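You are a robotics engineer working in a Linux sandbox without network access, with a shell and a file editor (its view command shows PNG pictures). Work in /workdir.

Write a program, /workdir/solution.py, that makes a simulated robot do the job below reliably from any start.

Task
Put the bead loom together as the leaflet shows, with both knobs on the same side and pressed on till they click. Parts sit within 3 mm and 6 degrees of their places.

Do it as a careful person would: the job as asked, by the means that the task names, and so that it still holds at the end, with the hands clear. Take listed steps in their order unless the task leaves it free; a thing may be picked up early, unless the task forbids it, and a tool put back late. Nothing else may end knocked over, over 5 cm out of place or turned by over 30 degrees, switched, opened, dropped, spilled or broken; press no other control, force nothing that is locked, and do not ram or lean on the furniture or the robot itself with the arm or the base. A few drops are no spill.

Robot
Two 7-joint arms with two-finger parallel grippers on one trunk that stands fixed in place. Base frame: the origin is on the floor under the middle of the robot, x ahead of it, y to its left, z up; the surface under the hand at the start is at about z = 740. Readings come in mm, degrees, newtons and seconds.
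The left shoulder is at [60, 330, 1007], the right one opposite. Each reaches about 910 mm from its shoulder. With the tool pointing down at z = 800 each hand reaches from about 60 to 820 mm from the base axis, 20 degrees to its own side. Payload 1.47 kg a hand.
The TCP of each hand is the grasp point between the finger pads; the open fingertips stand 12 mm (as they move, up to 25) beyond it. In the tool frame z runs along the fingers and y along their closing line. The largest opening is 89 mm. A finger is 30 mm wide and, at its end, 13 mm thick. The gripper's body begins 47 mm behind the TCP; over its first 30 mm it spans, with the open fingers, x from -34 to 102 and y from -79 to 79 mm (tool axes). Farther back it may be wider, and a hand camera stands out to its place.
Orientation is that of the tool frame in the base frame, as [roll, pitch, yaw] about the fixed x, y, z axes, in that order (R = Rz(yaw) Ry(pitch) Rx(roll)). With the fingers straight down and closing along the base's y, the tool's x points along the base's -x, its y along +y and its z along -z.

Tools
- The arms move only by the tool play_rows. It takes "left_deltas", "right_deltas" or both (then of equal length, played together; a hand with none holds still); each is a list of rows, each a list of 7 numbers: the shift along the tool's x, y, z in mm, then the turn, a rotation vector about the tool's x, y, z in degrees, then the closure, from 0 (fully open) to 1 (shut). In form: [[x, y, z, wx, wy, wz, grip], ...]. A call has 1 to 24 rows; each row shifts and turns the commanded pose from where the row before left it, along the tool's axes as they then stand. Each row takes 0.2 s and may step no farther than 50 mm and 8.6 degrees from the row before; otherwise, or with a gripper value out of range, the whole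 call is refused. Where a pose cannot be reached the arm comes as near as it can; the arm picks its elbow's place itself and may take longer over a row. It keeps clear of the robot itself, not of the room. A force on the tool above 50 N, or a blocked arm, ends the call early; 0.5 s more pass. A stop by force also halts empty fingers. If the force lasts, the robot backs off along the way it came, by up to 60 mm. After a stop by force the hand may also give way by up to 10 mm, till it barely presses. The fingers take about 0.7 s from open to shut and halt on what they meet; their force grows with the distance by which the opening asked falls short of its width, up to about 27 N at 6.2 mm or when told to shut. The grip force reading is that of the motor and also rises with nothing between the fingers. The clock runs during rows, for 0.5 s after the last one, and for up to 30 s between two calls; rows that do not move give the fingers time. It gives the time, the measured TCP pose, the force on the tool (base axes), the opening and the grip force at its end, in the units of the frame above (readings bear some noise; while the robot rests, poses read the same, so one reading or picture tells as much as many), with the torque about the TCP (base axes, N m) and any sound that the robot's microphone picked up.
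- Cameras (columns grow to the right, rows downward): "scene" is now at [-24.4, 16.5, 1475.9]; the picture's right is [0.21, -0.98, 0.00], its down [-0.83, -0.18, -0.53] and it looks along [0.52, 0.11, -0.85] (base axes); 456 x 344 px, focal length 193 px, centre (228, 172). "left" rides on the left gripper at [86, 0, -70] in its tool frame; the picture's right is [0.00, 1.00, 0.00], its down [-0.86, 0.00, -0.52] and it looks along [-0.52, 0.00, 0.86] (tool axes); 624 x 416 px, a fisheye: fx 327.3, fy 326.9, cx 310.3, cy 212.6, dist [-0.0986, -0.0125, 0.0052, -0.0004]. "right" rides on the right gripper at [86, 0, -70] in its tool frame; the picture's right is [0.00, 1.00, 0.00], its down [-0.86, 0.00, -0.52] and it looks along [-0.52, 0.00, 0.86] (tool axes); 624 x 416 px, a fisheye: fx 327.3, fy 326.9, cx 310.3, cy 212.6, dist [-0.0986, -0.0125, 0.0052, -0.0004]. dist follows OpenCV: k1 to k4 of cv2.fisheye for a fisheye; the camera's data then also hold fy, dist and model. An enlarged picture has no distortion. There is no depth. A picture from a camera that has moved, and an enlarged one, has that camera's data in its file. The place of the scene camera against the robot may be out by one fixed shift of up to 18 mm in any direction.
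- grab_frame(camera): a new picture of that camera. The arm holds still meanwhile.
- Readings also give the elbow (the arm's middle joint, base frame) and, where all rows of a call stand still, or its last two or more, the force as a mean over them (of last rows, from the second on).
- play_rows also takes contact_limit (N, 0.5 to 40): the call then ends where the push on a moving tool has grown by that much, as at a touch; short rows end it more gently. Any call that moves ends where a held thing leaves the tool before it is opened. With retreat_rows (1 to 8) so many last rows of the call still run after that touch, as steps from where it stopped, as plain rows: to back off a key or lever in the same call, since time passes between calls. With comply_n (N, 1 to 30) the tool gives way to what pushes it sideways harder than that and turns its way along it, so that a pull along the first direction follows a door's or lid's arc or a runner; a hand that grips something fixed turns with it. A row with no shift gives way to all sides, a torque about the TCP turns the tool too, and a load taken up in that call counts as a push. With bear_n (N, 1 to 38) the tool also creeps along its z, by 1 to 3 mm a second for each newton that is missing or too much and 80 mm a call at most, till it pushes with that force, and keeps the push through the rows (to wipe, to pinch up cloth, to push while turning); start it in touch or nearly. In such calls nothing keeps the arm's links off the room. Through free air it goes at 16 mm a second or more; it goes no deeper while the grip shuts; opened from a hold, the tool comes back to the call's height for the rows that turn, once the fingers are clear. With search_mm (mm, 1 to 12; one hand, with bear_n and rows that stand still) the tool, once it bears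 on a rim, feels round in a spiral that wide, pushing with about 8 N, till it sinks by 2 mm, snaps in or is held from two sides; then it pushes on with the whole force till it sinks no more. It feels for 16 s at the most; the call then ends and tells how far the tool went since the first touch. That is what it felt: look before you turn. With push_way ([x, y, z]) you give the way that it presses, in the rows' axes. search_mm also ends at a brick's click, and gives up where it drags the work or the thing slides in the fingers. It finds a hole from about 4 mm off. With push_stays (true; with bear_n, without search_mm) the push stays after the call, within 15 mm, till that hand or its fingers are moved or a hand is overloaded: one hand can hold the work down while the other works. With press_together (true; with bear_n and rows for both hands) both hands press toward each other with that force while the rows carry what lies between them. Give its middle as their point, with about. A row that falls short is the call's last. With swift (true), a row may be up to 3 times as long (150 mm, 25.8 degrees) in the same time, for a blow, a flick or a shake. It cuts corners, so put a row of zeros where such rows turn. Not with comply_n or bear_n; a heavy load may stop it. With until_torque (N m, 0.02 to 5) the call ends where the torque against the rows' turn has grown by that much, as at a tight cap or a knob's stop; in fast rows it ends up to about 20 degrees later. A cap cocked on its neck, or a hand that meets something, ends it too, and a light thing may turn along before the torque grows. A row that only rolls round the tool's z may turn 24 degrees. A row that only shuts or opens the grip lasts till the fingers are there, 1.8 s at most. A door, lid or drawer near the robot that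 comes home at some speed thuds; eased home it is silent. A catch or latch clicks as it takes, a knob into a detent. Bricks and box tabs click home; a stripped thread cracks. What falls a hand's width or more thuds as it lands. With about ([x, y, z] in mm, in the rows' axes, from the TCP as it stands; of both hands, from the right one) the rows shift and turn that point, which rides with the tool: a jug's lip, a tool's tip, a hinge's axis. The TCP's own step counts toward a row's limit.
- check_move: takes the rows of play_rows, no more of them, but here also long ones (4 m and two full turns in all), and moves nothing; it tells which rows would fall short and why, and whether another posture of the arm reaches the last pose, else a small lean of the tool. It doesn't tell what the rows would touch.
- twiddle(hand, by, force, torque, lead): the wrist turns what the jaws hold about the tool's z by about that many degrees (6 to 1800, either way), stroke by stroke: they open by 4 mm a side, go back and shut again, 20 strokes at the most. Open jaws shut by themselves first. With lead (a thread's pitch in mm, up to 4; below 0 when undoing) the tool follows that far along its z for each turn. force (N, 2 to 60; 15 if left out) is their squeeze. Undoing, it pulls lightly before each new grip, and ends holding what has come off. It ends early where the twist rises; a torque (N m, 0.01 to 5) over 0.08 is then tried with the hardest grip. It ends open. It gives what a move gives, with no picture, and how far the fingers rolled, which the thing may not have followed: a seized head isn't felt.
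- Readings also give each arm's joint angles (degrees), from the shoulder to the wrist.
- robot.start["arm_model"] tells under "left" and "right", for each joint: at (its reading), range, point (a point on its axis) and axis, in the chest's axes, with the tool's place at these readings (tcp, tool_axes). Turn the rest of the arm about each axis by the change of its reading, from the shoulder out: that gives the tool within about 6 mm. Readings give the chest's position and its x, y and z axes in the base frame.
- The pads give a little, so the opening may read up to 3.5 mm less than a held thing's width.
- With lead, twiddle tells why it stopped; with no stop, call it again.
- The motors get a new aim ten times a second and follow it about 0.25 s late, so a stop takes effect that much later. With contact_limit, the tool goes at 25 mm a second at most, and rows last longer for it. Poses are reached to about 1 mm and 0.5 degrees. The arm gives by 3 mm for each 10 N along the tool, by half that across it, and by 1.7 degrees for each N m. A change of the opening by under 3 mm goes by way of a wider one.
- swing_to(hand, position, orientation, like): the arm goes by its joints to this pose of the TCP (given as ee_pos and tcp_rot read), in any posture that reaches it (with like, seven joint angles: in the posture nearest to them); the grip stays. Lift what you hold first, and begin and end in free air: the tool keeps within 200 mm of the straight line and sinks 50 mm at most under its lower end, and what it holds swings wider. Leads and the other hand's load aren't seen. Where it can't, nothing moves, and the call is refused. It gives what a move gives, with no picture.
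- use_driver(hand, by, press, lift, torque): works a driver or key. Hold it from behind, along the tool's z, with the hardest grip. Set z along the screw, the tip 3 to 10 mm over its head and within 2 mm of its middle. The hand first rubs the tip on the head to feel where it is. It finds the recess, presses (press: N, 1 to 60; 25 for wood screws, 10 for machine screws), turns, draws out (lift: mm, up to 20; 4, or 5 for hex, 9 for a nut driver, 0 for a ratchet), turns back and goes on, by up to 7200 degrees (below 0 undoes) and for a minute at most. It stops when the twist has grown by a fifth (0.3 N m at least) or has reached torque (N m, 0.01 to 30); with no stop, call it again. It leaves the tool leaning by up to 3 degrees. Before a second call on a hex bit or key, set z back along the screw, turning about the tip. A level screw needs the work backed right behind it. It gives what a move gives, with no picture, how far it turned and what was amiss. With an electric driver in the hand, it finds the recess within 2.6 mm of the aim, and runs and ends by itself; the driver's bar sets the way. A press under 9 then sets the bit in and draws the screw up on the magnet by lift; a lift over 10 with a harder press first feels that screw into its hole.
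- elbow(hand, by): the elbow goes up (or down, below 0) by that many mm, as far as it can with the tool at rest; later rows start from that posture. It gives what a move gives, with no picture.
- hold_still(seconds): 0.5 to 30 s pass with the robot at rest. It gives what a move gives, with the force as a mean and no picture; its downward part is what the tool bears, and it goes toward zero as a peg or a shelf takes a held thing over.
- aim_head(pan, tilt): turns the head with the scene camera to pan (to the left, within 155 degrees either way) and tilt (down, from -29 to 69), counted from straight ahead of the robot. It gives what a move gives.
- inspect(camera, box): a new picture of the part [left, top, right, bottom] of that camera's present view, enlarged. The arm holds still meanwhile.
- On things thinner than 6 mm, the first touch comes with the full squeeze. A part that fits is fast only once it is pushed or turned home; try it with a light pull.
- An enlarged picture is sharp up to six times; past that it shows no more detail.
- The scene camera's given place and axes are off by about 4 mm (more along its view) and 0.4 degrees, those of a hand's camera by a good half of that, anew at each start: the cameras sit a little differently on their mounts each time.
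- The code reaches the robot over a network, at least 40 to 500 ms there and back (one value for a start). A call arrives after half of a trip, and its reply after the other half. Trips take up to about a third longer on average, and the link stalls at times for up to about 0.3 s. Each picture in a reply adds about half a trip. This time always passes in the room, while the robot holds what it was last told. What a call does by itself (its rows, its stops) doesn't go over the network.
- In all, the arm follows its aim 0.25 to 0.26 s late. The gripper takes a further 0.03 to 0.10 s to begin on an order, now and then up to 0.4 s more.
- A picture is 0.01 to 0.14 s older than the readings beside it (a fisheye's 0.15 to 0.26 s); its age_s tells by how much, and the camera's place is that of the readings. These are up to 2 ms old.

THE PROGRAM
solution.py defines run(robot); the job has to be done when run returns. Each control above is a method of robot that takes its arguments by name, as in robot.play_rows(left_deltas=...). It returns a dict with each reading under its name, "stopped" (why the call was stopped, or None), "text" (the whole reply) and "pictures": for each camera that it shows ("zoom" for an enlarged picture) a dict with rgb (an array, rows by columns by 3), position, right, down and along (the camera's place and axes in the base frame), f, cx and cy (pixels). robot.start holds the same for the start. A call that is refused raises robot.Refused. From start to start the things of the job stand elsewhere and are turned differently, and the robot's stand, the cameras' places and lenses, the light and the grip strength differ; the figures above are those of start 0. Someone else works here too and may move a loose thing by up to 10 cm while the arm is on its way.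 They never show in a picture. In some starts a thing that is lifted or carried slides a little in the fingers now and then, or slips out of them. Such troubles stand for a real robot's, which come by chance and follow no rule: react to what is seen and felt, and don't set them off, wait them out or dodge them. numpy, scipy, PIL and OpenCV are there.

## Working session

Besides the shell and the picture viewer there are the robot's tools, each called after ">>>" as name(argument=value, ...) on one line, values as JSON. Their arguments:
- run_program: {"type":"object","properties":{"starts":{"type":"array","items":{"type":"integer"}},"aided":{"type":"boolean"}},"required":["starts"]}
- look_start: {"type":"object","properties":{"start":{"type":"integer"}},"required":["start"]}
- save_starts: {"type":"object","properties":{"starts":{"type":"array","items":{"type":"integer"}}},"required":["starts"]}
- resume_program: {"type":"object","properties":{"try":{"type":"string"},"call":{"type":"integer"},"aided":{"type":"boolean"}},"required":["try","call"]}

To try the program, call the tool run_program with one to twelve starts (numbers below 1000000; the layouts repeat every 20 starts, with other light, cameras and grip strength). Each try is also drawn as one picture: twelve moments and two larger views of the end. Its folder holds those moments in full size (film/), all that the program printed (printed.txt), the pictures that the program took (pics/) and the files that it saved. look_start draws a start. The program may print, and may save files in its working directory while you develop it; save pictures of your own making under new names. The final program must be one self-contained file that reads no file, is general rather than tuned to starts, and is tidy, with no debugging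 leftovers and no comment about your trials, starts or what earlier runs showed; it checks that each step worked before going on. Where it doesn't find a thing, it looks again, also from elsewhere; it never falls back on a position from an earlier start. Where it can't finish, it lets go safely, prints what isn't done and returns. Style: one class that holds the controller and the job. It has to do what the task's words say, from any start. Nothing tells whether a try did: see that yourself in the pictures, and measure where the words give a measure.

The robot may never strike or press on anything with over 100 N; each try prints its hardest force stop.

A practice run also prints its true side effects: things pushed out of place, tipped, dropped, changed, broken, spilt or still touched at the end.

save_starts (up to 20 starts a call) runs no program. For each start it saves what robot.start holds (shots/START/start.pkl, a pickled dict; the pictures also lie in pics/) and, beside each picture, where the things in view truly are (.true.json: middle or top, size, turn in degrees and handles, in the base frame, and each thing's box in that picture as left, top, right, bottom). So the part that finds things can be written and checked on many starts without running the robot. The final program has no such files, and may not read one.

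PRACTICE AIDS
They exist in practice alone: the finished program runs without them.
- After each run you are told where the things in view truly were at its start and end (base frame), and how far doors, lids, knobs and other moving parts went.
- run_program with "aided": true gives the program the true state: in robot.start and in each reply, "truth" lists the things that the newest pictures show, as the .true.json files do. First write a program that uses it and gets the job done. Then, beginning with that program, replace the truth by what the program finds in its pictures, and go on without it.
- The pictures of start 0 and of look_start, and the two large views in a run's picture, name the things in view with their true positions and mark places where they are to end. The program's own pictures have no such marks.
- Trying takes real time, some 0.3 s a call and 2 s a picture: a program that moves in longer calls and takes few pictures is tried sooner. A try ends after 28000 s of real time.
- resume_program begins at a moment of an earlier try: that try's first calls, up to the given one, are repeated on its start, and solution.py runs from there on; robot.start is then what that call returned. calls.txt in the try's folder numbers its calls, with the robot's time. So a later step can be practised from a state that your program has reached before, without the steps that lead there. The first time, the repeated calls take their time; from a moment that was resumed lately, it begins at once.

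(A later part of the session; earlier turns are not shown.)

```bash
cd /workdir; ls; wc -l src/*; cat mk.sh; cat src/a_head.py src/b_forms.py
```

```text
dev
final.py
mk.sh
pics
runs
shots
solution.py
src
start0
truth_all.txt
  191 src/a_head.py
  181 src/b_forms.py
  242 src/c_vision.py
  181 src/d_motion.py
  235 src/e_look.py
  171 src/f_plan.py
  390 src/g_job.py
 1591 total
#!/bin/bash
# mk.sh final | mk.sh [extra.py] [RUN CALL]
cd /workdir
cat src/a_head.py src/b_forms.py src/c_vision.py src/d_motion.py src/e_look.py src/f_plan.py src/g_job.py > final.py
if [ "$1" = final ]; then cp final.py solution.py; else cat final.py dev/dbg.py $1 > solution.py; fi
if [ -n "$2" ]; then echo "CK=($3,'$(base64 -w0 $(ls -d runs/$2*|head -1)/ck$(printf %03d $3).pkl)')" >> solution.py; fi
python -c "import ast;ast.parse(open('/workdir/solution.py').read())"; wc -l final.py
"""Puts the bead loom together in the leaflet's order: pot, sides, rollers, knobs, combs.

Poses are 4 x 4 matrices in the base frame, in mm and degrees. Each part is found by its
colour and measured by fitting the edges of its known shape to the hand cameras' pictures.
"""
from itertools import islice, permutations, product
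from types import SimpleNamespace

import cv2
import numpy as np
from scipy.spatial.transform import Rotation


# Poses

def shift(x=0.0, y=0.0, z=0.0):
    pose = np.eye(4)
    pose[:3, 3] = x, y, z
    return pose


def turn(x=0.0, y=0.0, z=0.0):
    """The turn by a rotation vector in degrees."""
    pose = np.eye(4)
    pose[:3, :3] = cv2.Rodrigues(np.radians([x, y, z]))[0]
    return pose


def motion(step):
    return shift(*step[:3]) @ turn(*step[3:])


def step_of(pose):
    return np.r_[pose[:3, 3], Rotation.from_matrix(pose[:3, :3]).as_rotvec(degrees=True)]


def inv(pose):
    return np.linalg.inv(pose)


def moved(pose, points):
    return points @ pose[:3, :3].T + pose[:3, 3]


def norm(vectors):
    return np.linalg.norm(vectors, axis=-1)


def unit(vectors):
    return vectors / np.maximum(norm(vectors), 1e-9)[..., None]


def dot(these, those):
    return (these * those).sum(-1, keepdims=True)


def square_to(vectors, axes):
    """The directions at right angles to some unit axes that are nearest to the vectors."""
    return unit(vectors - dot(vectors, axes) * axes)


def wrap(angle):
    return (angle + 180.0) % 360.0 - 180.0


def bearing(vectors):
    return np.degrees(np.arctan2(vectors[..., 1], vectors[..., 0]))


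# Shapes

def rectangle(x0, x1, y0, y1):
    return [(x0, y0), (x1, y0), (x1, y1), (x0, y1)]


def circle(radius, count=48):
    angles = np.arange(count) * 2 * np.pi / count
    return radius * np.c_[np.cos(angles), np.sin(angles)]


def mirrored(half):
    return half + [(-x, y) for x, y in reversed(half)]


def solid(outline, span=None, frame=np.eye(4), holes=(), seen=True):
    """An anticlockwise outline, drawn out along z over span, or without span spun round its second axis."""
    loops = [np.array(outline, float)] + [np.array(hole, float)[::-1] for hole in holes]
    filled = loops if span else [np.vstack([loops[0], loops[0][::-1] * (-1, 1)])]
    corner = filled[0].min(0) - 35
    cell = max(0.25, np.ptp(filled[0], axis=0).max() / 700)
    mask = np.zeros(np.ceil((filled[0].max(0) + 35 - corner) / cell).astype(int)[::-1], np.uint8)
    cv2.fillPoly(mask, [np.round((loop - corner) / cell * 16).astype(np.int32) for loop in filled], 1, shift=4)
    field = (cv2.distanceTransform(1 - mask, cv2.DIST_L2, 5) - cv2.distanceTransform(mask, cv2.DIST_L2, 5)) * cell
    return SimpleNamespace(loops=loops, span=span, frame=frame, back=inv(frame), corner=corner, cell=cell,
                           field=field, seen=seen)


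def block(x0, x1, y0, y1, z0, z1, seen=True):
    return solid(rectangle(x0, x1, y0, y1), (z0, z1), seen=seen)


def solid_distance(body, points):
    local = moved(body.back, points)
    flat = local[:, :2] if body.span else np.c_[np.hypot(local[:, 0], local[:, 1]), local[:, 2]]
    index = np.clip((flat - body.corner) / body.cell, 0, np.array(body.field.shape[::-1]) - 1)
    column, row = np.round(index).astype(int).T
    across = body.field[row, column]
    if not body.span:
        return across
    along = np.maximum(body.span[0] - local[:, 2], local[:, 2] - body.span[1])
    return np.hypot(np.maximum(across, 0), np.maximum(along, 0)) + np.minimum(np.maximum(across, along), 0)


def solid_edges(body, spacing):
    """Samples of the outward edges: point, tangent and the normals of the two faces that meet there."""
    samples = []

    def line(start, end, first, second):
        length = norm(end - start)
        count = max(1, round(length / spacing))
        for share in (np.arange(count) + 0.75) / (count + 0.5):
            samples.append([start + share * (end - start), (end - start) / length, first, second])

    up = np.array([0.0, 0.0, 1.0])
    rays = np.c_[circle(1.0), np.zeros(48)]
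    flanks = unit(rays + np.roll(rays, 1, 0))
    for number, loop in enumerate(body.loops):
        ways = unit(np.roll(loop, -1, 0) - loop)
        outs = np.c_[ways[:, 1], -ways[:, 0]]
        for here, there, way, out, before in zip(loop, np.roll(loop, -1, 0), ways, outs, np.roll(outs, 1, 0)):
            convex = before @ way < -1e-6
            if body.span:
                low, high = body.span
                line(np.r_[here, high], np.r_[there, high], np.r_[out, 0], up)
                if number == 0:
                    line(np.r_[here, low], np.r_[there, low], np.r_[out, 0], -up)
                if convex:
                    line(np.r_[here, low], np.r_[here, high], np.r_[out, 0], np.r_[before, 0])
            elif here[0] > 0:
                for ray, flank, following in zip(rays, flanks, np.roll(flanks, -1, 0)):
                    start = here[0] * ray + here[1] * up
                    if convex:
                        samples.append([start, np.cross(up, ray), out[0] * ray + out[1] * up,
                                        before[0] * ray + before[1] * up])
                    if out[0] > 0.8 and norm(there - here) > 2:
                        line(start, there[0] * ray + there[1] * up, out[0] * flank + out[1] * up,
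                             out[0] * following + out[1] * up)
    samples = np.array(samples) @ body.frame[:3, :3].T
    samples[:, 0] += body.frame[:3, 3]
    return samples


def shape(bodies, spacing, **traits):
    """A thing's form, made of solids, with sample points on its edges, within it and just around it."""
    edges = [solid_edges(body, spacing) for body in bodies]
    points = np.vstack(edges)[:, 0]
    low, high = points.min(0), points.max(0)
    form = SimpleNamespace(bodies=bodies, points=points, low=low, high=high, middle=(low + high) / 2,
                           radius=norm(high - low) / 2, pieces=[samples[:, 0] for samples in edges],
                           edges=np.vstack([samples for samples, body in zip(edges, bodies) if body.seen]), **traits)
    cloud = np.random.default_rng(0).uniform(low - 8, high + 8, (6000, 3))
    depth = distance(form, np.eye(4), cloud)
    form.core = cloud[(depth < -1.5) & (depth > -9)][:70]
    form.halo = cloud[(depth > 3) & (depth < 8)][:90]
    return form


def distance(form, pose, points, within=30.0):
    """Signed distances of points from a form; those beyond `within` read as that."""
    local = (points - pose[:3, 3]) @ pose[:3, :3]
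    near = np.flatnonzero(((local > form.low - within) & (local < form.high + within)).all(1))
    result = np.full(len(points), within)
    for body in form.bodies if len(near) else ():
        result[near] = np.minimum(result[near], solid_distance(body, local[near]))
    return result


def gap(these, those, within=30.0):
    """The least distance between two lists of (form, pose)."""
    least = within
    for (form, pose), (other, place) in product(these, those):
        if norm(moved(pose, form.middle) - moved(place, other.middle)) < form.radius + other.radius + least:
            least = min(distance(form, pose, moved(place, other.points), max(least, 1.0)).min(),
                        distance(other, place, moved(pose, form.points), max(least, 1.0)).min(), least)
    return least


def lowest(form, pose):
    return (form.points @ pose[2, :3]).min() + pose[2, 3]


DOWN = turn(y=180)
STAND = turn(x=90)
ACROSS = turn(z=90) @ STAND
SIGN = {"left": 1, "right": -1}
OTHER = {"left": "right", "right": "left"}
SHOULDERS = {hand: np.array([60.0, 330 * side, 1007]) for hand, side in SIGN.items()}
EASY = (-20, -22, 0, 130, 0, 72, -20)
WIDEST = 89.0
SLACK = 13.0
LENS = shift(86, 0, -70) @ turn(y=-31.2)
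RESTING = (8, 8, 0.1, 0.1, 0.1, 8)
FREE = (4, 4, 4, 6, 6, 6)
SNUG = (1, 1, 0.5, 0.5, 0.5, 0.5)
COUNTS = {"leaflet": 1, "cup": 1, "board": 1, "pot": 1, "side": 2, "knob": 2, "comb": 2, "roller": 2, "stand": 2}
PARTS = ("pot", "side", "roller", "knob", "comb")
STATIONS = [[(470, 330, 270), (470, 120, 90)], [(380, 300, 180), (600, 200, 180)], [(520, 480, 90), (330, 80, 200)]]

POCKETS = [rectangle(x - 18.35, x + 18.35, y - 6.4, y + 6.4) for x, y in product((-75.1, 75.1), (-38, 38))]
SIDE_HALF = [(57.5, 0), (57.5, -8.3), (58.7, -9.5), (91.3, -9.5), (92.5, -8.3), (92.5, 0), (136, 0), (136, 49),
             (127.3, 49), (125.2, 46), (125.2, 31.8), (113.7, 31.8), (113.7, 46), (104, 64), (98.2, 64),
             (96.9, 62.5), (96.9, 52), (83.7, 52), (83.7, 62.5), (82.1, 64), (74, 64), (56, 20)]
ROLLER_HALF = [(0, -46.5), (4, -46.5), (5, -45.5), (5, -31.3), (10.2, -31.3), (11, -30.5), (11, -1.2), (10, -1.2),
               (10, 1.2), (11, 1.2), (11, 30.5), (10.2, 31.3), (5, 31.3), (5, 56), (3.6, 58.5), (0, 58.5)]
KNOB_HALF = [(0, 14), (5.2, 14), (5.2, 1), (6.2, 0), (13.3, 0), (16, 2.7), (16, 16.2), (14.2, 18), (0, 18)]
UPRIGHT = np.eye(4)

# sure: the share of a thing's edges that close pictures must bear out; stances: the ways it can lie, with the height
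# of what it lies on; twins: poses with nearly the same outline.
FORMS = {
    "leaflet": shape([solid([(-97, 0), (97, 0), (0, 265)], (-210, 210), ACROSS)], 8.0,
                     colours=["paper"], sure=0.3, stances=[(UPRIGHT, 0)], twins=[]),
    "cup": shape([solid([(0, 0), (30, 0), (44, 100), (0, 100)])], 12.0,
                 colours=["orange"], sure=0, stances=[(UPRIGHT, 0)], twins=[]),
    "board": shape([solid(rectangle(-140, 140, -54, 54), (0, 14), holes=[circle(24.8)] + POCKETS)], 3.0,
                   colours=["wood", "pale"], sure=0.68, stances=[(UPRIGHT, 0)], twins=[]),
    "pot": shape([solid([(0, 0), (22.5, 0), (24, 1.5), (24, 33), (23, 34), (0, 34)]),
                  solid([(0, 33), (20.5, 33), (20.5, 34.1), (0, 34.1)])], 4.0,
                 colours=["green"], sure=0.55, stances=[(UPRIGHT, 0), (STAND, 0)], twins=[shift(z=34) @ DOWN]),
    "side": shape([solid(mirrored(SIDE_HALF), (-6, 6), STAND)], 2.5,
                  colours=["yellow"], sure=0.65, stances=[(UPRIGHT, 1), (STAND, 0)], twins=[]),
    "roller": shape([solid(ROLLER_HALF, None, turn(y=90))], 4.0,
                    colours=["wood"], sure=0.5, stances=[(UPRIGHT, 10), (UPRIGHT, 0)], twins=[DOWN]),
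    "knob": shape([solid(KNOB_HALF)], 3.0,
                  colours=["red"], sure=0.35, stances=[(UPRIGHT, 0), (STAND, 0)], twins=[shift(z=18) @ DOWN]),
    "comb": shape([solid(mirrored([(31.5, 0), (31.5, 8), (48, 8), (48, 24)]), (-6, 6), STAND),
                   block(-29, 29, -3, 3, 24, 29, seen=False)], 2.0,
                  colours=["blue"], sure=0.55, stances=[(UPRIGHT, 0), (STAND, 0)], twins=[shift(z=29) @ DOWN]),
    "stand": shape([block(-52, 52, -50, 50, 0, 6), block(-46, -33, -50, 50, 6, 23.5), block(33, 46, -50, 50, 6, 23.5)],
                   4.0, colours=["pale", "wood"], sure=0, stances=[(UPRIGHT, 0)], twins=[turn(z=90)]),
}
# The leaflet has the floor's colour, so it is known by the foot of its front against the table.
FORMS["leaflet"].core = np.array([(x, 0.37 * z - 97, z) for x in range(-200, 201, 40) for z in (5, 12, 25, 60)])
FORMS["leaflet"].halo = np.array([(x, y, 0) for x in range(-200, 201, 80) for y in (-104, -115, -140)]
                                 + [(x * end, -88, 8) for x in range(216, 260, 4) for end in (-1, 1)])
# The cup's lid is white, so it is known by its foot.
FORMS["cup"].core = FORMS["cup"].core[FORMS["cup"].core[:, 2] < 40]
FINGER = shape([solid(mirrored([(16, -42), (16, -2.3), (13.7, 0)]), (-13, 0), STAND),
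                solid([(0, -97), (41, -97), (41, -56), (14, -40), (0, -40)], (-15, 15), ACROSS)], 4.0)
PALM = shape([solid(mirrored([(37, -152), (37, -110), (27, -43)]), (-53, 53), STAND),
              solid([(30, -135), (111, -88), (99, -63), (75, -76), (30, -110)], (-13, 13), STAND),
              block(-57, -30, -15, 15, -118, -81), solid(circle(50, 8), (-300, -152))], 8.0)


def fingertip(opening):
    """How far the fingertips stand beyond the TCP."""
    return np.sqrt(55 ** 2 - (opening / 2 - 9) ** 2) - 29.7


def gripper(tool, opening):
    finger = shift(0, opening / 2, fingertip(opening))
    return [(FINGER, tool @ finger), (FINGER, tool @ turn(z=180) @ finger), (PALM, tool)]


def corners_of(*openings):
    """The outermost points of the gripper at some openings, in the tool's frame."""
    points = np.vstack([moved(pose, form.points) for opening in openings for form, pose in gripper(UPRIGHT, opening)])
    return points[np.unique((points @ np.random.default_rng(0).normal(size=(3, 300))).argmax(0))]


def yaw_of(tools):
    """How far tools are turned about the vertical from DOWN."""
    return np.degrees(np.arctan2(-tools[..., 1, 0] - tools[..., 0, 1], tools[..., 1, 1] - tools[..., 0, 0]))


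def lean_of(tool):
    return step_of(turn(z=-yaw_of(tool)) @ tool @ DOWN)[3:]


def posture(hand, tools):
    """The arm at some tool poses, with its elbow up: points along it, its span and the angles of its wrist."""
    shoulder, axis = SHOULDERS[hand], tools[..., :3, 2]
    knuckle = tools[..., :3, 3] - 247 * axis
    forearm = knuckle - shoulder
    for _ in range(4):
        offset = square_to(forearm, axis)
        wrist = knuckle - 76 * offset
        span, ahead = norm(wrist - shoulder)[..., None], unit(wrist - shoulder)
        over = square_to(UPRIGHT[2, :3], ahead)
        dip = np.arccos(np.clip((span ** 2 + 351 ** 2 - 298 ** 2) / (2 * 351 * span), -1, 1))
        forearm = np.cos(dip + 0.22) * ahead - np.sin(dip + 0.22) * over
    elbow = wrist - 351 * (np.cos(dip) * ahead - np.sin(dip) * over)
    twist = np.arccos(np.clip(dot(square_to(axis, forearm), square_to(-over, forearm)), -1, 1))
    bend = np.arccos(np.clip(dot(forearm, axis), -1, 1))
    roll = -SIGN[hand] * np.arctan2(-dot(offset, tools[..., :3, 1]), dot(offset, tools[..., :3, 0]))
    points = [elbow, wrist - 200 * forearm, wrist - 100 * forearm, wrist] + [knuckle + z * axis for z in (0, 80, 160)]
    return SimpleNamespace(points=np.stack(points, -2), span=span[..., 0], heading=bearing(wrist - shoulder),
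                           twist=np.degrees(twist[..., 0]), bend=np.degrees(bend[..., 0]), roll=np.degrees(roll[..., 0]))


def strain(hand, tools):
    """A rough measure of how awkward tool poses are for an arm: 0 is easy, 10 is out of reach."""
    arm = posture(hand, tools)
    return (np.interp(arm.span, (170, 250, 330, 520, 610, 632, 645), (10, 2, 0, 0, 1.5, 3, 10))
            + np.interp(arm.twist, (60, 110, 160), (0, 1, 3)) + np.interp(np.abs(arm.roll), (60, 140, 180), (0, 0.5, 2.5))
            + np.interp(arm.bend, (0, 15, 35, 150, 175), (2, 1.2, 0, 0, 5))
            + np.interp(arm.points[..., 4, 0], (-20, 60, 160), (10, 2, 0))
            + np.interp(norm(arm.points[..., 4, :] - SHOULDERS[OTHER[hand]]), (140, 200, 280), (10, 2, 0))
            + np.interp(tools[..., 2, 2], (-1, -0.6, -0.3, 0.1), (0, 0.8, 2.5, 10)))


def jostle(hand, tools, others):
    """How much a hand's arm at some tool poses is in the way of the other arm at others, on the scale of strain."""
    radii = np.array([65, 60, 55, 55, 55, 50, 35])
    apart = norm(posture(hand, tools).points[..., None, :] - posture(OTHER[hand], others).points[..., None, :, :])
    return np.interp((apart - radii[:, None] - radii).min((-1, -2)), (-20, 20, 100), (10, 2, 0))


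def way_in(slot, end):
    """The offsets from its home by which a part comes up to its slot.

    A comb's keel is a close fit between the loose sides, so one end of it goes in first and eases that side outwards.
    """
    if slot.kind != "comb":
        return [shift(z=slot.depth + 6), shift(z=slot.depth + 2)]
    return [shift(x * end, 0, z) @ turn(y=tilt * end)
            for x, z, tilt in ((-2.5, 28, 6), (-2.5, 24, 6), (-2.5, 8, 6), (2, 8, 6), (2, 8, 6), (2, 4.5, 0), (0, 4, 0))]


def grips_of(form, pinches):
    """Ways to hold a part: the tool in the part's frame, the width between the pads, and a cost.

    A pinch is a frame whose y is the closing line, a width, and a test for the (x, z) where both pads can bear.
    """
    tools, widths, costs = [], [], []
    patch = np.array([(x, 0, z) for x in np.arange(-60.0, 61, 1.5) for z in np.arange(-60.0, 61, 1.5)])
    for frame, width, bears in pinches:
        face = patch[bears(patch[:, 0], patch[:, 2])]
        for angle, depth, aside in product(range(0, 360, 15), (3, 6.5, 10, 14, 20, 27), (-10, -5, 0, 5, 10)):
            pad = turn(y=angle) @ shift(aside, 0, depth)
            x, _, z = moved(inv(pad), face).T
            under = (np.abs(x) < 15) & (z < -1) & (z > -40)
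            if under.sum() > 4:
                spread = min(np.hypot(x[under].std(), z[under].std()), 14)
                lever = abs(moved(inv(frame), form.middle)[0] - face[under, 0].mean())
                cost = (lever + 25) / (4 * spread + 1) + 4 / min(1 - z[under].mean(), 15) + abs(x[under].mean()) / 20
                tools += [frame @ pad @ shift(z=-fingertip(width)) @ turn(z=flip) for flip in (0, 180)]
                widths += [width] * 2
                costs += [cost] * 2
    return SimpleNamespace(tools=np.array(tools), widths=np.array(widths), costs=np.array(costs) - min(costs))


def face_test(form, frame):
    return lambda x, z: distance(form, inv(frame), np.c_[x, 0 * x, z]) < 0


def equip(kind, symmetries, pinches):
    FORMS[kind].symmetries, FORMS[kind].grips = np.array(symmetries), grips_of(FORMS[kind], pinches)


SPINS = range(0, 360, 15)
equip("pot", [turn(z=angle) for angle in SPINS], [(shift(z=17), 48, lambda x, z: (x == 0) & (abs(z) < 16))])
equip("knob", [turn(z=angle) for angle in SPINS], [(shift(z=9.5), 32, lambda x, z: (x == 0) & (abs(z) < 7))])
equip("roller", [turn(x=angle) for angle in SPINS], [(UPRIGHT, 22, lambda x, z: (z == 0) & (abs(x) < 30))])
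equip("side", [UPRIGHT, turn(z=180)],
      [(frame, 12, face_test(FORMS["side"], frame)) for frame in (shift(0, 0, 10), shift(66, 0, 28), shift(100, 0, 35))]
      + [(shift(0, 0, 10) @ STAND, 20, lambda x, z: (abs(x) < 55) & (abs(z) < 6))])
equip("comb", [UPRIGHT, turn(z=180)],
      [(frame, 12, face_test(FORMS["comb"], frame)) for frame in (shift(0, 0, 14), shift(32, 0, 16))]
      + [(shift(40, 0, 16) @ STAND, 16, lambda x, z: (abs(x) < 8) & (abs(z) < 6))])
```

```bash
cd /workdir; cat src/c_vision.py src/d_motion.py
```

```text
# Pictures

# Logarithms of red over green and of blue over green, counted from those of the table top.
HUES = {"table": (0, 0), "paper": (0.11, -0.11), "pale": (0.19, -0.25), "wood": (0.33, -0.42), "yellow": (0.28, -0.9),
        "orange": (0.8, -0.7), "red": (0.95, -0.02), "blue": (-0.2, 0.55), "green": (-0.35, -0.35)}
HIDDEN = len(HUES)


def project(view, points, camera=None):
    """Pixels of points; those behind the camera land far outside the picture."""
    camera = view.camera if camera is None else camera
    right, down, along = camera[:3, :3].T @ (points.reshape(-1, 3) - camera[:3, 3]).T
    scale = 1 / np.maximum(along, 1e-3)
    if view.bend is not None:
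        radius = np.sqrt(right * right + down * down) + 1e-6
        angle = np.arctan(radius * scale)
        scale = angle * np.polyval(view.bend, angle * angle) / radius
    pixels = np.stack([right * scale, down * scale], -1) * view.focal + view.centre
    return pixels.reshape(points.shape[:-1] + (2,))


def lookup(image, pixels):
    """An image's values at pixels; outside it, those of its border."""
    column = np.clip(pixels[..., 0] + 0.5, 0, image.shape[1] - 1).astype(int)
    row = np.clip(pixels[..., 1] + 0.5, 0, image.shape[0] - 1).astype(int)
    return image[row, column]


def chroma(rgb):
    return np.log((rgb[..., [0, 2]] + 4) / (rgb[..., 1:2] + 4))


def view_of(picture):
    axes = np.array([picture["right"], picture["down"], picture["along"]]).T
    camera = shift(*picture["position"])
    camera[:3, :3] = Rotation.from_matrix(axes).as_matrix()
    fisheye = picture.get("model") == "fisheye"
    return SimpleNamespace(rgb=cv2.GaussianBlur(picture["rgb"].astype(np.float32), (0, 0), 0.7), camera=camera,
                           focal=np.array([picture["f"], picture["fy" if fisheye else "f"]]),
                           centre=np.array([picture["cx"], picture["cy"]]) - 0.5,
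                           bend=np.r_[np.flip(picture["dist"]), 1] if fisheye else None)


def colour_labels(rgb, tint):
    """Each pixel's index in HUES; HIDDEN where it is black. The pot's beads count as green, a comb's spring as blue."""
    hues = chroma(rgb) - tint
    labels = np.argmin([((hues - hue) ** 2).sum(-1) for hue in HUES.values()], axis=0).astype(np.uint8)
    labels[(rgb.max(-1) < 0.4 * np.median(rgb.max(-1))) & (labels < 3) | (rgb.max(-1) < 20)] = HIDDEN
    for colour, highest in (("blue", 1), ("green", HIDDEN)):
        label, filled = list(HUES).index(colour), np.zeros_like(labels)
        for contour in cv2.findContours(np.uint8(labels == label), cv2.RETR_EXTERNAL, cv2.CHAIN_APPROX_SIMPLE)[0]:
            cv2.fillConvexPoly(filled, cv2.convexHull(contour), 1)
        labels[(filled > 0) & (labels <= highest)] = label
    labels[[0, -1]] = labels[:, [0, -1]] = HIDDEN
    return labels


def has_colour(labels, form):
    return np.isin(labels, [list(HUES).index(colour) for colour in form.colours])


def covered_by(view, clouds):
    """The pixels within the convex hulls of some clouds of points."""
    mask = np.zeros(view.rgb.shape[:2], np.uint8)
    for points in clouds:
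        points = points[(points - view.camera[:3, 3]) @ view.camera[:3, 2] > 20]
        if len(points) > 2:
            pixels = np.round(np.clip(project(view, points), -9000, 9000)).astype(np.int32)
            cv2.fillConvexPoly(mask, cv2.convexHull(pixels), 1)
    return cv2.dilate(mask, np.ones((5, 5))) > 0


def evidence(view, form, known):
    """For each pixel: 1 if it may show the form, -1 if it shows something else, 0 if that cannot be told."""
    own = has_colour(view.labels, form)
    values = np.where(own, 1.0, np.where(view.labels <= 1, -1.0, -0.4)).astype(np.float32)
    values[view.labels == HIDDEN] = 0
    for other, pose in view.blockers + known:
        covered = covered_by(view, [moved(pose, piece) for piece in other.pieces])
        if other is FORMS["leaflet"] or other is FINGER or other is PALM:
            values[covered] = 0
        else:
            values[covered & has_colour(view.labels, other)] = 0
    values = cv2.GaussianBlur(values, (0, 0), 1.0)
    values[[0, -1]] = values[:, [0, -1]] = 0
    return values


def table_top(views, height):
    """Spots 8 mm apart on the table before the robot. The floor beyond it loses its colour in the views."""
    grid = np.stack(np.meshgrid(np.arange(100, 1100, 8.0), np.arange(-900, 900, 8.0), [height]), -1)[:, :, 0]
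    labels = np.array([lookup(view.labels, project(view, grid)) for view in views])
    bare = cv2.erode(np.uint8((labels == 0).sum(0) > (labels == 1).sum(0)), np.ones((3, 3)))
    rim = max(cv2.findContours(bare, cv2.RETR_EXTERNAL, cv2.CHAIN_APPROX_SIMPLE)[0], key=cv2.contourArea)
    spots = grid[cv2.fillConvexPoly(np.zeros_like(bare), cv2.convexHull(rim), 1) > 0]
    for view in views:
        view.labels[(view.labels < 3) & ~covered_by(view, [spots])] = 0
    return spots[:, :2]


def agreement(views, images, form, poses):
    """For each pose, how well the form fills its colour in the views without being lost in it."""
    points = np.vstack([form.core, form.halo]) @ poses[:, :3, :3].transpose(0, 2, 1) + poses[:, None, :3, 3]
    values = np.array([lookup(image, project(view, points)) for view, image in zip(views, images)])
    core, halo = values[..., :len(form.core)], values[..., len(form.core):]
    return (core.mean(2).sum(0) - 0.7 * np.maximum(halo, 0).mean(2).sum(0)) / (np.abs(core).mean(2).sum(0) + 0.5)


def scattered(form, poses, axes, noise, random):
    """The poses, each shifted and turned at random by about `noise`, six numbers in the given axes."""
    heart, steps = form.core.mean(0), random.normal(size=(len(poses), 6)) * noise
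    result = poses.copy()
    result[:, :3, :3] = Rotation.from_rotvec(steps[:, 3:] @ axes.T, degrees=True).as_matrix() @ poses[:, :3, :3]
    result[:, :3, 3] += steps[:, :3] @ axes.T + (poses - result)[:, :3, :3] @ heart
    return result


def guesses(views, images, form, stance, spots, random):
    """Random poses in a stance that put some of the form over a spot where its colour shows."""
    spots = np.c_[spots, np.full(len(spots), moved(stance, form.core)[:, 2].mean())]
    values = np.array([lookup(image, project(view, spots)) for view, image in zip(views, images)])
    spots = spots[values.sum(0) > 0.25 * np.abs(values).sum(0) + 0.2]
    count = int(np.clip(8 * len(spots), 200, 1500)) if len(spots) else 0
    poses = np.tile(stance, (count, 1, 1))
    for pose in poses:
        pose[:] = turn(z=random.uniform(0, 360)) @ pose
        pose[:2, 3] += (random.choice(spots) - moved(pose, random.choice(form.core)))[:2]
    return poses


def search(views, images, form, poses, axes, noise, random):
    """Breeds from some poses the one that agrees best with the colours, and gives its score too."""
    for spread in (1.0, 0.7, 0.5, 0.35, 0.25, 0.15, 0.1):
        best = poses[np.argsort(-agreement(views, images, form, poses))[:int(4 + 30 * spread)]]
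        poses = np.vstack([best, scattered(form, np.repeat(best, 13, 0), axes, spread * np.array(noise), random)])
    scores = agreement(views, images, form, poses)
    return poses[scores.argmax()], scores.max()


def visible_edges(view, form, pose, others):
    """The edge samples that the view should show: outlines and sharp creases with nothing before them."""
    edges = form.edges @ pose[:3, :3].T
    points = edges[:, 0] + pose[:3, 3]
    sight = unit(view.camera[:3, 3] - points)
    first, second = (edges[:, 2] * sight).sum(1), (edges[:, 3] * sight).sum(1)
    crease = (first > 0.15) & (second > 0.15) & ((edges[:, 2] * edges[:, 3]).sum(1) < 0.5)
    pixels = project(view, points)
    inside = ((pixels > 4) & (pixels < np.array(view.rgb.shape[1::-1]) - 5)).all(1)
    chosen = np.flatnonzero(((first * second < 0) | crease) & inside)
    room = norm(view.camera[:3, 3] - points[chosen])[:, None]
    ranges = np.hstack([np.minimum(np.geomspace(1.5, 130, 22), room - 40),
                        np.maximum(room - np.linspace(50, 150, 8), 1.5)])
    starts = points[chosen] + 0.7 * unit(edges[chosen, 2] + edges[chosen, 3])
    rays = (starts[:, None] + ranges[..., None] * sight[chosen, None]).reshape(-1, 3)
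    free = distance(form, pose, rays, 1.0) > -0.1
    for other, place in view.blockers + others:
        free &= distance(other, place, rays, 2.0) > np.minimum(0.3 + 0.02 * ranges.ravel(), 1.5)
    return form.edges[chosen[free.reshape(-1, 30).all(1)]]


def match_edges(view, form, pose, edges, reach):
    """Looks across each edge sample, about reach mm either way, for the form's edge in the picture.

    Offsets are shares of that reach; slopes tell how they change as the points move in the base frame.
    """
    points = moved(pose, edges[:, 0])
    pixels = project(view, points)
    along = unit(project(view, moved(pose, edges[:, 0] + 0.5 * edges[:, 1])) - pixels)
    across = along[:, ::-1] * (1, -1)
    outward = project(view, moved(pose, edges[:, 0] + 0.5 * (edges[:, 2] + edges[:, 3]))) - pixels
    across *= np.where((across * outward).sum(1) < 0, -1, 1)[:, None]
    slopes = ((project(view, points + 0.1 * np.eye(3)[:, None]) - pixels) * across).sum(-1).T / 0.1
    density = np.median(norm(slopes))
    span = max(reach * density, 2 + reach / 2)
    offsets = np.linspace(-span - 1, span + 1, 41)
    line = pixels[:, None] + offsets[:, None] * across[:, None]
    profile = sum(cv2.remap(view.rgb, (line + aside * along[:, None]).astype(np.float32), None, cv2.INTER_CUBIC,
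                            borderMode=cv2.BORDER_REPLICATE) for aside in (-1, 0, 1)) / 3
    contrast = norm(np.gradient(profile, offsets, axis=1))
    owned = has_colour(lookup(view.labels, line - max(2.5, 0.7 * density) * across[:, None]), form)
    peak = (contrast >= np.roll(contrast, 1, 1)) & (contrast >= np.roll(contrast, -1, 1)) & (np.abs(offsets) < span)
    merit = contrast * peak * np.where(owned, 1, 0.2) * np.exp(-(offsets / span) ** 2)
    rows, best = np.arange(len(edges)), np.clip(merit.argmax(1), 1, 39)
    before, top, after = (contrast[rows, best + step] for step in (-1, 0, 1))
    fraction = np.clip(0.5 * (before - after) / np.minimum(before - 2 * top + after, -1e-6), -1, 1)
    offset = offsets[best] + fraction * (offsets[1] - offsets[0])
    found = (top > 2.5) & peak[rows, best]
    return SimpleNamespace(view=view, points=points[found], slopes=slopes[found] / span, offsets=offset[found] / span,
                           owned=owned[rows, best][found], count=len(edges))


def matches_of(views, shapes, others, reach):
    matches = []
    for view, (form, pose) in product(views, shapes):
        edges = visible_edges(view, form, pose, others + [shape for shape in shapes if shape[1] is not pose])
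        if len(edges):
            matches.append(match_edges(view, form, pose, edges, reach))
    return matches


def effects(match, frame):
    """How the matched edges move for each mm and degree that the thing moves in the frame's axes."""
    turning = np.radians(np.cross(match.points - frame[:3, 3], match.slopes))
    return np.hstack([match.slopes @ frame[:3, :3], turning @ frame[:3, :3]])


def adjusted(step, play, rows, matches):
    """One round of least squares in which wrong matches count for little and the step stays within about `play`."""
    offsets = np.concatenate([match.offsets for match in matches])
    trust = np.concatenate([np.where(match.owned, 400, 80) / max(match.count, 25) for match in matches])
    rows, play, change = np.vstack(rows), np.array(play, float), np.zeros(len(step))
    for scale in (1.0, 0.5, 0.35, 0.25, 0.25):
        weights = trust / (1 + ((offsets - rows @ change) / scale) ** 2)
        change = np.linalg.solve((rows.T * weights) @ rows + np.diag(play ** -2),
                                 rows.T @ (weights * offsets) - step / play ** 2)
    return step + change


def fit(views, shapes, play, others, reaches=(7, 4, 2, 1, 0.6), frame=None):
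    """Fits some shapes as one body to the views' edges. It may move by about `play`, six numbers in the frame's axes.

    Gives the first shape's pose, the share of the edges that the pictures bear out, and the number of edges in view.
    """
    frame = shift(*moved(shapes[0][1], shapes[0][0].middle)) if frame is None else frame
    step, fitted = np.zeros(6), shapes
    for reach in reaches:
        if not (matches := matches_of(views, fitted, others, reach)):
            return SimpleNamespace(pose=shapes[0][1], share=0.0, count=0)
        step = adjusted(step, play, [effects(match, frame @ shift(*step[:3])) for match in matches], matches)
        fitted = [(form, frame @ motion(step) @ inv(frame) @ pose) for form, pose in shapes]
    matches = matches_of(views, fitted, others, 0.8)
    count = sum(match.count for match in matches)
    good = sum((match.owned & (np.abs(match.offsets) < 0.6)).sum() for match in matches)
    return SimpleNamespace(pose=fitted[0][1], share=good / (count + 3), count=count)


def best_fit(views, form, pose, play, others, twins=False, reaches=(7, 4, 2, 1, 0.6)):
    """The best of the fits from a pose and, if asked, from its twins, which have to be clearly better."""
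    fits = [fit(views, [(form, pose @ twin)], play, others, reaches) for twin in [UPRIGHT] + form.twins * twins]
    return max(fits, key=lambda one: (one.share - (0.15 if one is fits[0] else 0.3)) * (one.count + 1))


class LoomBuilder:
    """Drives the robot and does the job. A step that goes wrong raises RuntimeError and is tried anew."""

    def __init__(self, robot):
        self.robot = robot
        self.reading = robot.start
        self.aim = {hand: self.tool(hand) for hand in SIGN}
        self.asked = {hand: WIDEST for hand in SIGN}
        self.held = {hand: None for hand in SIGN}
        self.mount = {hand: np.eye(4) for hand in SIGN}
        self.wide = {hand: view_of(robot.start["pictures"][hand]) for hand in SIGN}
        self.tint = {}
        self.table = 740.0
        self.spots = None
        self.things = []
        self.board = None
        self.slots = []
        self.shunned = []
        self.clicked = False
        self.in_doubt = False
        self.trouble_spot = None
        self.random = np.random.default_rng(0)

    # Readings and the room

    def tool(self, hand):
        pose = shift(*self.reading[hand + "_ee_pos"])
        pose[:3, :3] = Rotation.from_euler("xyz", self.reading[hand + "_tcp_rot"], degrees=True).as_matrix()
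        return pose

    def width(self, hand):
        return self.reading[hand + "_grip_width"]

    def load(self, hand, tool):
        """The shapes that move with a hand."""
        part = self.held[hand]
        return gripper(tool, self.width(hand)) + ([(part.form, tool @ part.in_tool)] if part else [])

    def holder(self, part):
        return next((hand for hand in SIGN if self.held[hand] is part), None)

    def surroundings(self, hand):
        return self.obstacles() + self.load(OTHER[hand], self.tool(OTHER[hand]))

    def obstacles(self, *without):
        skipped = [id(thing) for thing in without + tuple(self.held.values())]
        return [(thing.form, thing.pose) for thing in self.things if id(thing) not in skipped]

    def clearance(self, shapes, obstacles):
        return min(gap(shapes, obstacles), min(lowest(*item) for item in shapes) - self.table)

    # Moving

    def rows(self, hand, poses):
        closure = 1 - self.asked[hand] / WIDEST
        return [[*map(float, step_of(inv(before) @ after)), float(closure)]
                for before, after in zip([self.aim[hand]] + poses, poses)]

    def note(self, reply):
        self.reading = reply
        self.clicked |= "snap" in reply["text"] or "heard: click" in reply["text"]
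        for hand, part in self.held.items():
            if part:
                part.pose = self.tool(hand) @ part.in_tool
        return reply["stopped"]

    def play(self, hand, poses, **options):
        """Runs through the poses, one a row, and tells why it stopped early, if it did."""
        for first in range(0, len(poses), 24):
            batch = poses[first:first + 24]
            stopped = self.note(self.robot.play_rows(**{hand + "_deltas": self.rows(hand, batch)}, **options))
            miss = step_of(inv(batch[-1]) @ self.tool(hand))
            if stopped or norm(miss[:3]) > 8 or norm(miss[3:]) > 5:
                self.aim[hand] = self.tool(hand)
                return stopped or "it fell short"
            self.aim[hand] = batch[-1]
        return None

    def spaced(self, hand, poses, stride, swivel=7.0):
        """Fills in the way through the poses with steps of at most stride mm and swivel degrees."""
        steps = []
        for before, after in zip([self.aim[hand]] + poses, poses):
            step = step_of(inv(before) @ after)
            count = int(max(norm(step[:3]) / stride, norm(step[3:]) / swivel, 0.001) + 0.999)
            steps += [before @ motion(step * (index + 1) / count) for index in range(count)]
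        return steps

    def glide(self, hand, goal, stride=15.0, **options):
        """Goes straight to a pose nearby."""
        return self.play(hand, self.spaced(hand, [goal], stride, min(stride, 7.0)), **options)

    def swing(self, hand, goal, like=None):
        angles = Rotation.from_matrix(goal[:3, :3]).as_euler("xyz", degrees=True)
        like = self.reading[hand + "_joint angles"] if like is None else like
        try:
            stopped = self.note(self.robot.swing_to(hand=hand, position=goal[:3, 3].tolist(),
                                                    orientation=angles.tolist(), like=[float(q) for q in like]))
        except self.robot.Refused:
            return False
        self.aim[hand] = self.tool(hand) if stopped else goal
        return not stopped

    def set_opening(self, hand, opening):
        self.asked[hand] = opening
        self.play(hand, [self.aim[hand]])

    def reachable(self, hand, poses):
        chosen = poses[::-1][::-(-len(poses) // 24)][::-1]
        try:
            return "fall short" not in self.robot.check_move(**{hand + "_deltas": self.rows(hand, chosen)})["text"]
        except self.robot.Refused:
            return False

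    def route(self, hand, goal, spin, bow, margin):
        """Poses from the hand's aim to the goal, raised as far as is needed to clear everything, or None."""
        start = self.aim[hand]
        yaw, lean, last_lean = yaw_of(start), lean_of(start), lean_of(goal)
        way = goal[:3, 3] - start[:3, 3]
        count = int(max((norm(way) + abs(bow)) / 20, (abs(spin) + norm(last_lean - lean)) / 6)) + 1
        obstacles = self.surroundings(hand)
        poses, lifts = [], []
        for share in np.linspace(0, 1, count + 1):
            pose = (shift(*start[:3, 3] + share * way + (bow * np.sin(np.pi * share), 0, 0))
                    @ turn(z=yaw + share * spin) @ turn(*lean + share * (last_lean - lean)) @ DOWN)
            lift = 0.0
            while (short := margin - self.clearance(self.load(hand, shift(z=lift) @ pose), obstacles)) > 0:
                lift += max(short, 4.0 + lift / 8)
                if pose[2, 3] + lift > self.table + 420:
                    return None
            poses.append(pose)
            lifts.append(lift)
        apart = np.abs(np.subtract.outer(np.arange(count + 1), np.arange(count + 1)))
        lifts = (np.array(lifts) - 12 * np.maximum(apart - 1, 0)).max(1)
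        return [shift(z=lift) @ pose for lift, pose in zip(lifts, poses)] + [goal]

    def follow_route(self, hand, goal, then=()):
        """Takes a hand round everything to the goal, in a posture from which it also reaches the poses in `then`."""
        start = self.aim[hand] = self.tool(hand)
        sweep = wrap(posture(hand, goal).heading - posture(hand, start).heading)
        spins = wrap(yaw_of(goal) - yaw_of(start)) + np.array([0, -360, 360])
        rolls = np.abs(self.reading[hand + "_joint angles"][6] + SIGN[hand] * (spins - sweep))
        for bow, (_, spin) in product((0, 120, -120), sorted(zip(rolls[rolls < 230], spins[rolls < 230]))):
            poses = self.route(hand, goal, spin, bow, 14.0 if self.held[hand] else 25.0)
            if poses and self.reachable(hand, poses + list(then)):
                steps = self.spaced(hand, poses, *((21.0, 7.0) if self.held[hand] else (40.0, 8.0)))
                stopped = self.play(hand, steps + [goal] * 2)
                if self.reading["stopped"]:
                    raise RuntimeError(f"the {hand} hand was stopped on its way: {stopped}")
                return not stopped
        return False

    def is_twisted(self, hand):
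        angles = self.reading[hand + "_joint angles"]
        return abs(angles[2]) > 45 or abs(angles[4]) > 100 or angles[5] < 0

    def travel(self, hand, goal, then=()):
        """Follows a route to the goal, if need be after untwisting the arm. Tells whether there was one."""
        if self.follow_route(hand, goal, then):
            return True
        if self.is_twisted(hand):
            self.park(hand)
            return self.follow_route(hand, goal, then)
        return False

    def park(self, hand):
        """Takes a hand out to its own side, above everything, and its arm into an easy posture."""
        goal = shift(400, 460 * SIGN[hand], self.table + 280) @ turn(z=180) @ DOWN
        if norm(self.aim[hand][:3, 3] - goal[:3, 3]) > 5 and not self.follow_route(hand, goal):
            self.glide(hand, shift(z=max(self.table + 340 - self.aim[hand][2, 3], 1)) @ self.aim[hand], 25.0)
            if self.tool(hand)[2, 3] > self.table + 200:
                self.swing(hand, shift(z=60) @ goal, EASY)
            if not self.follow_route(hand, goal):
                raise RuntimeError(f"the {hand} hand found no way out")
        if self.is_twisted(hand):
            self.swing(hand, goal, EASY)

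    def standoff(self, hand, tool):
        """The nearest pose behind a tool pose from which the hand can rise freely."""
        poses, obstacles = [tool @ shift(z=-back) for back in (45, 80, 120, 160)], self.surroundings(hand)
        return next((pose for pose in poses if all(gap(self.load(hand, shift(z=rise) @ pose), obstacles, 6.0) > 4
                                                   for rise in range(0, 150, 15))), poses[0])
```

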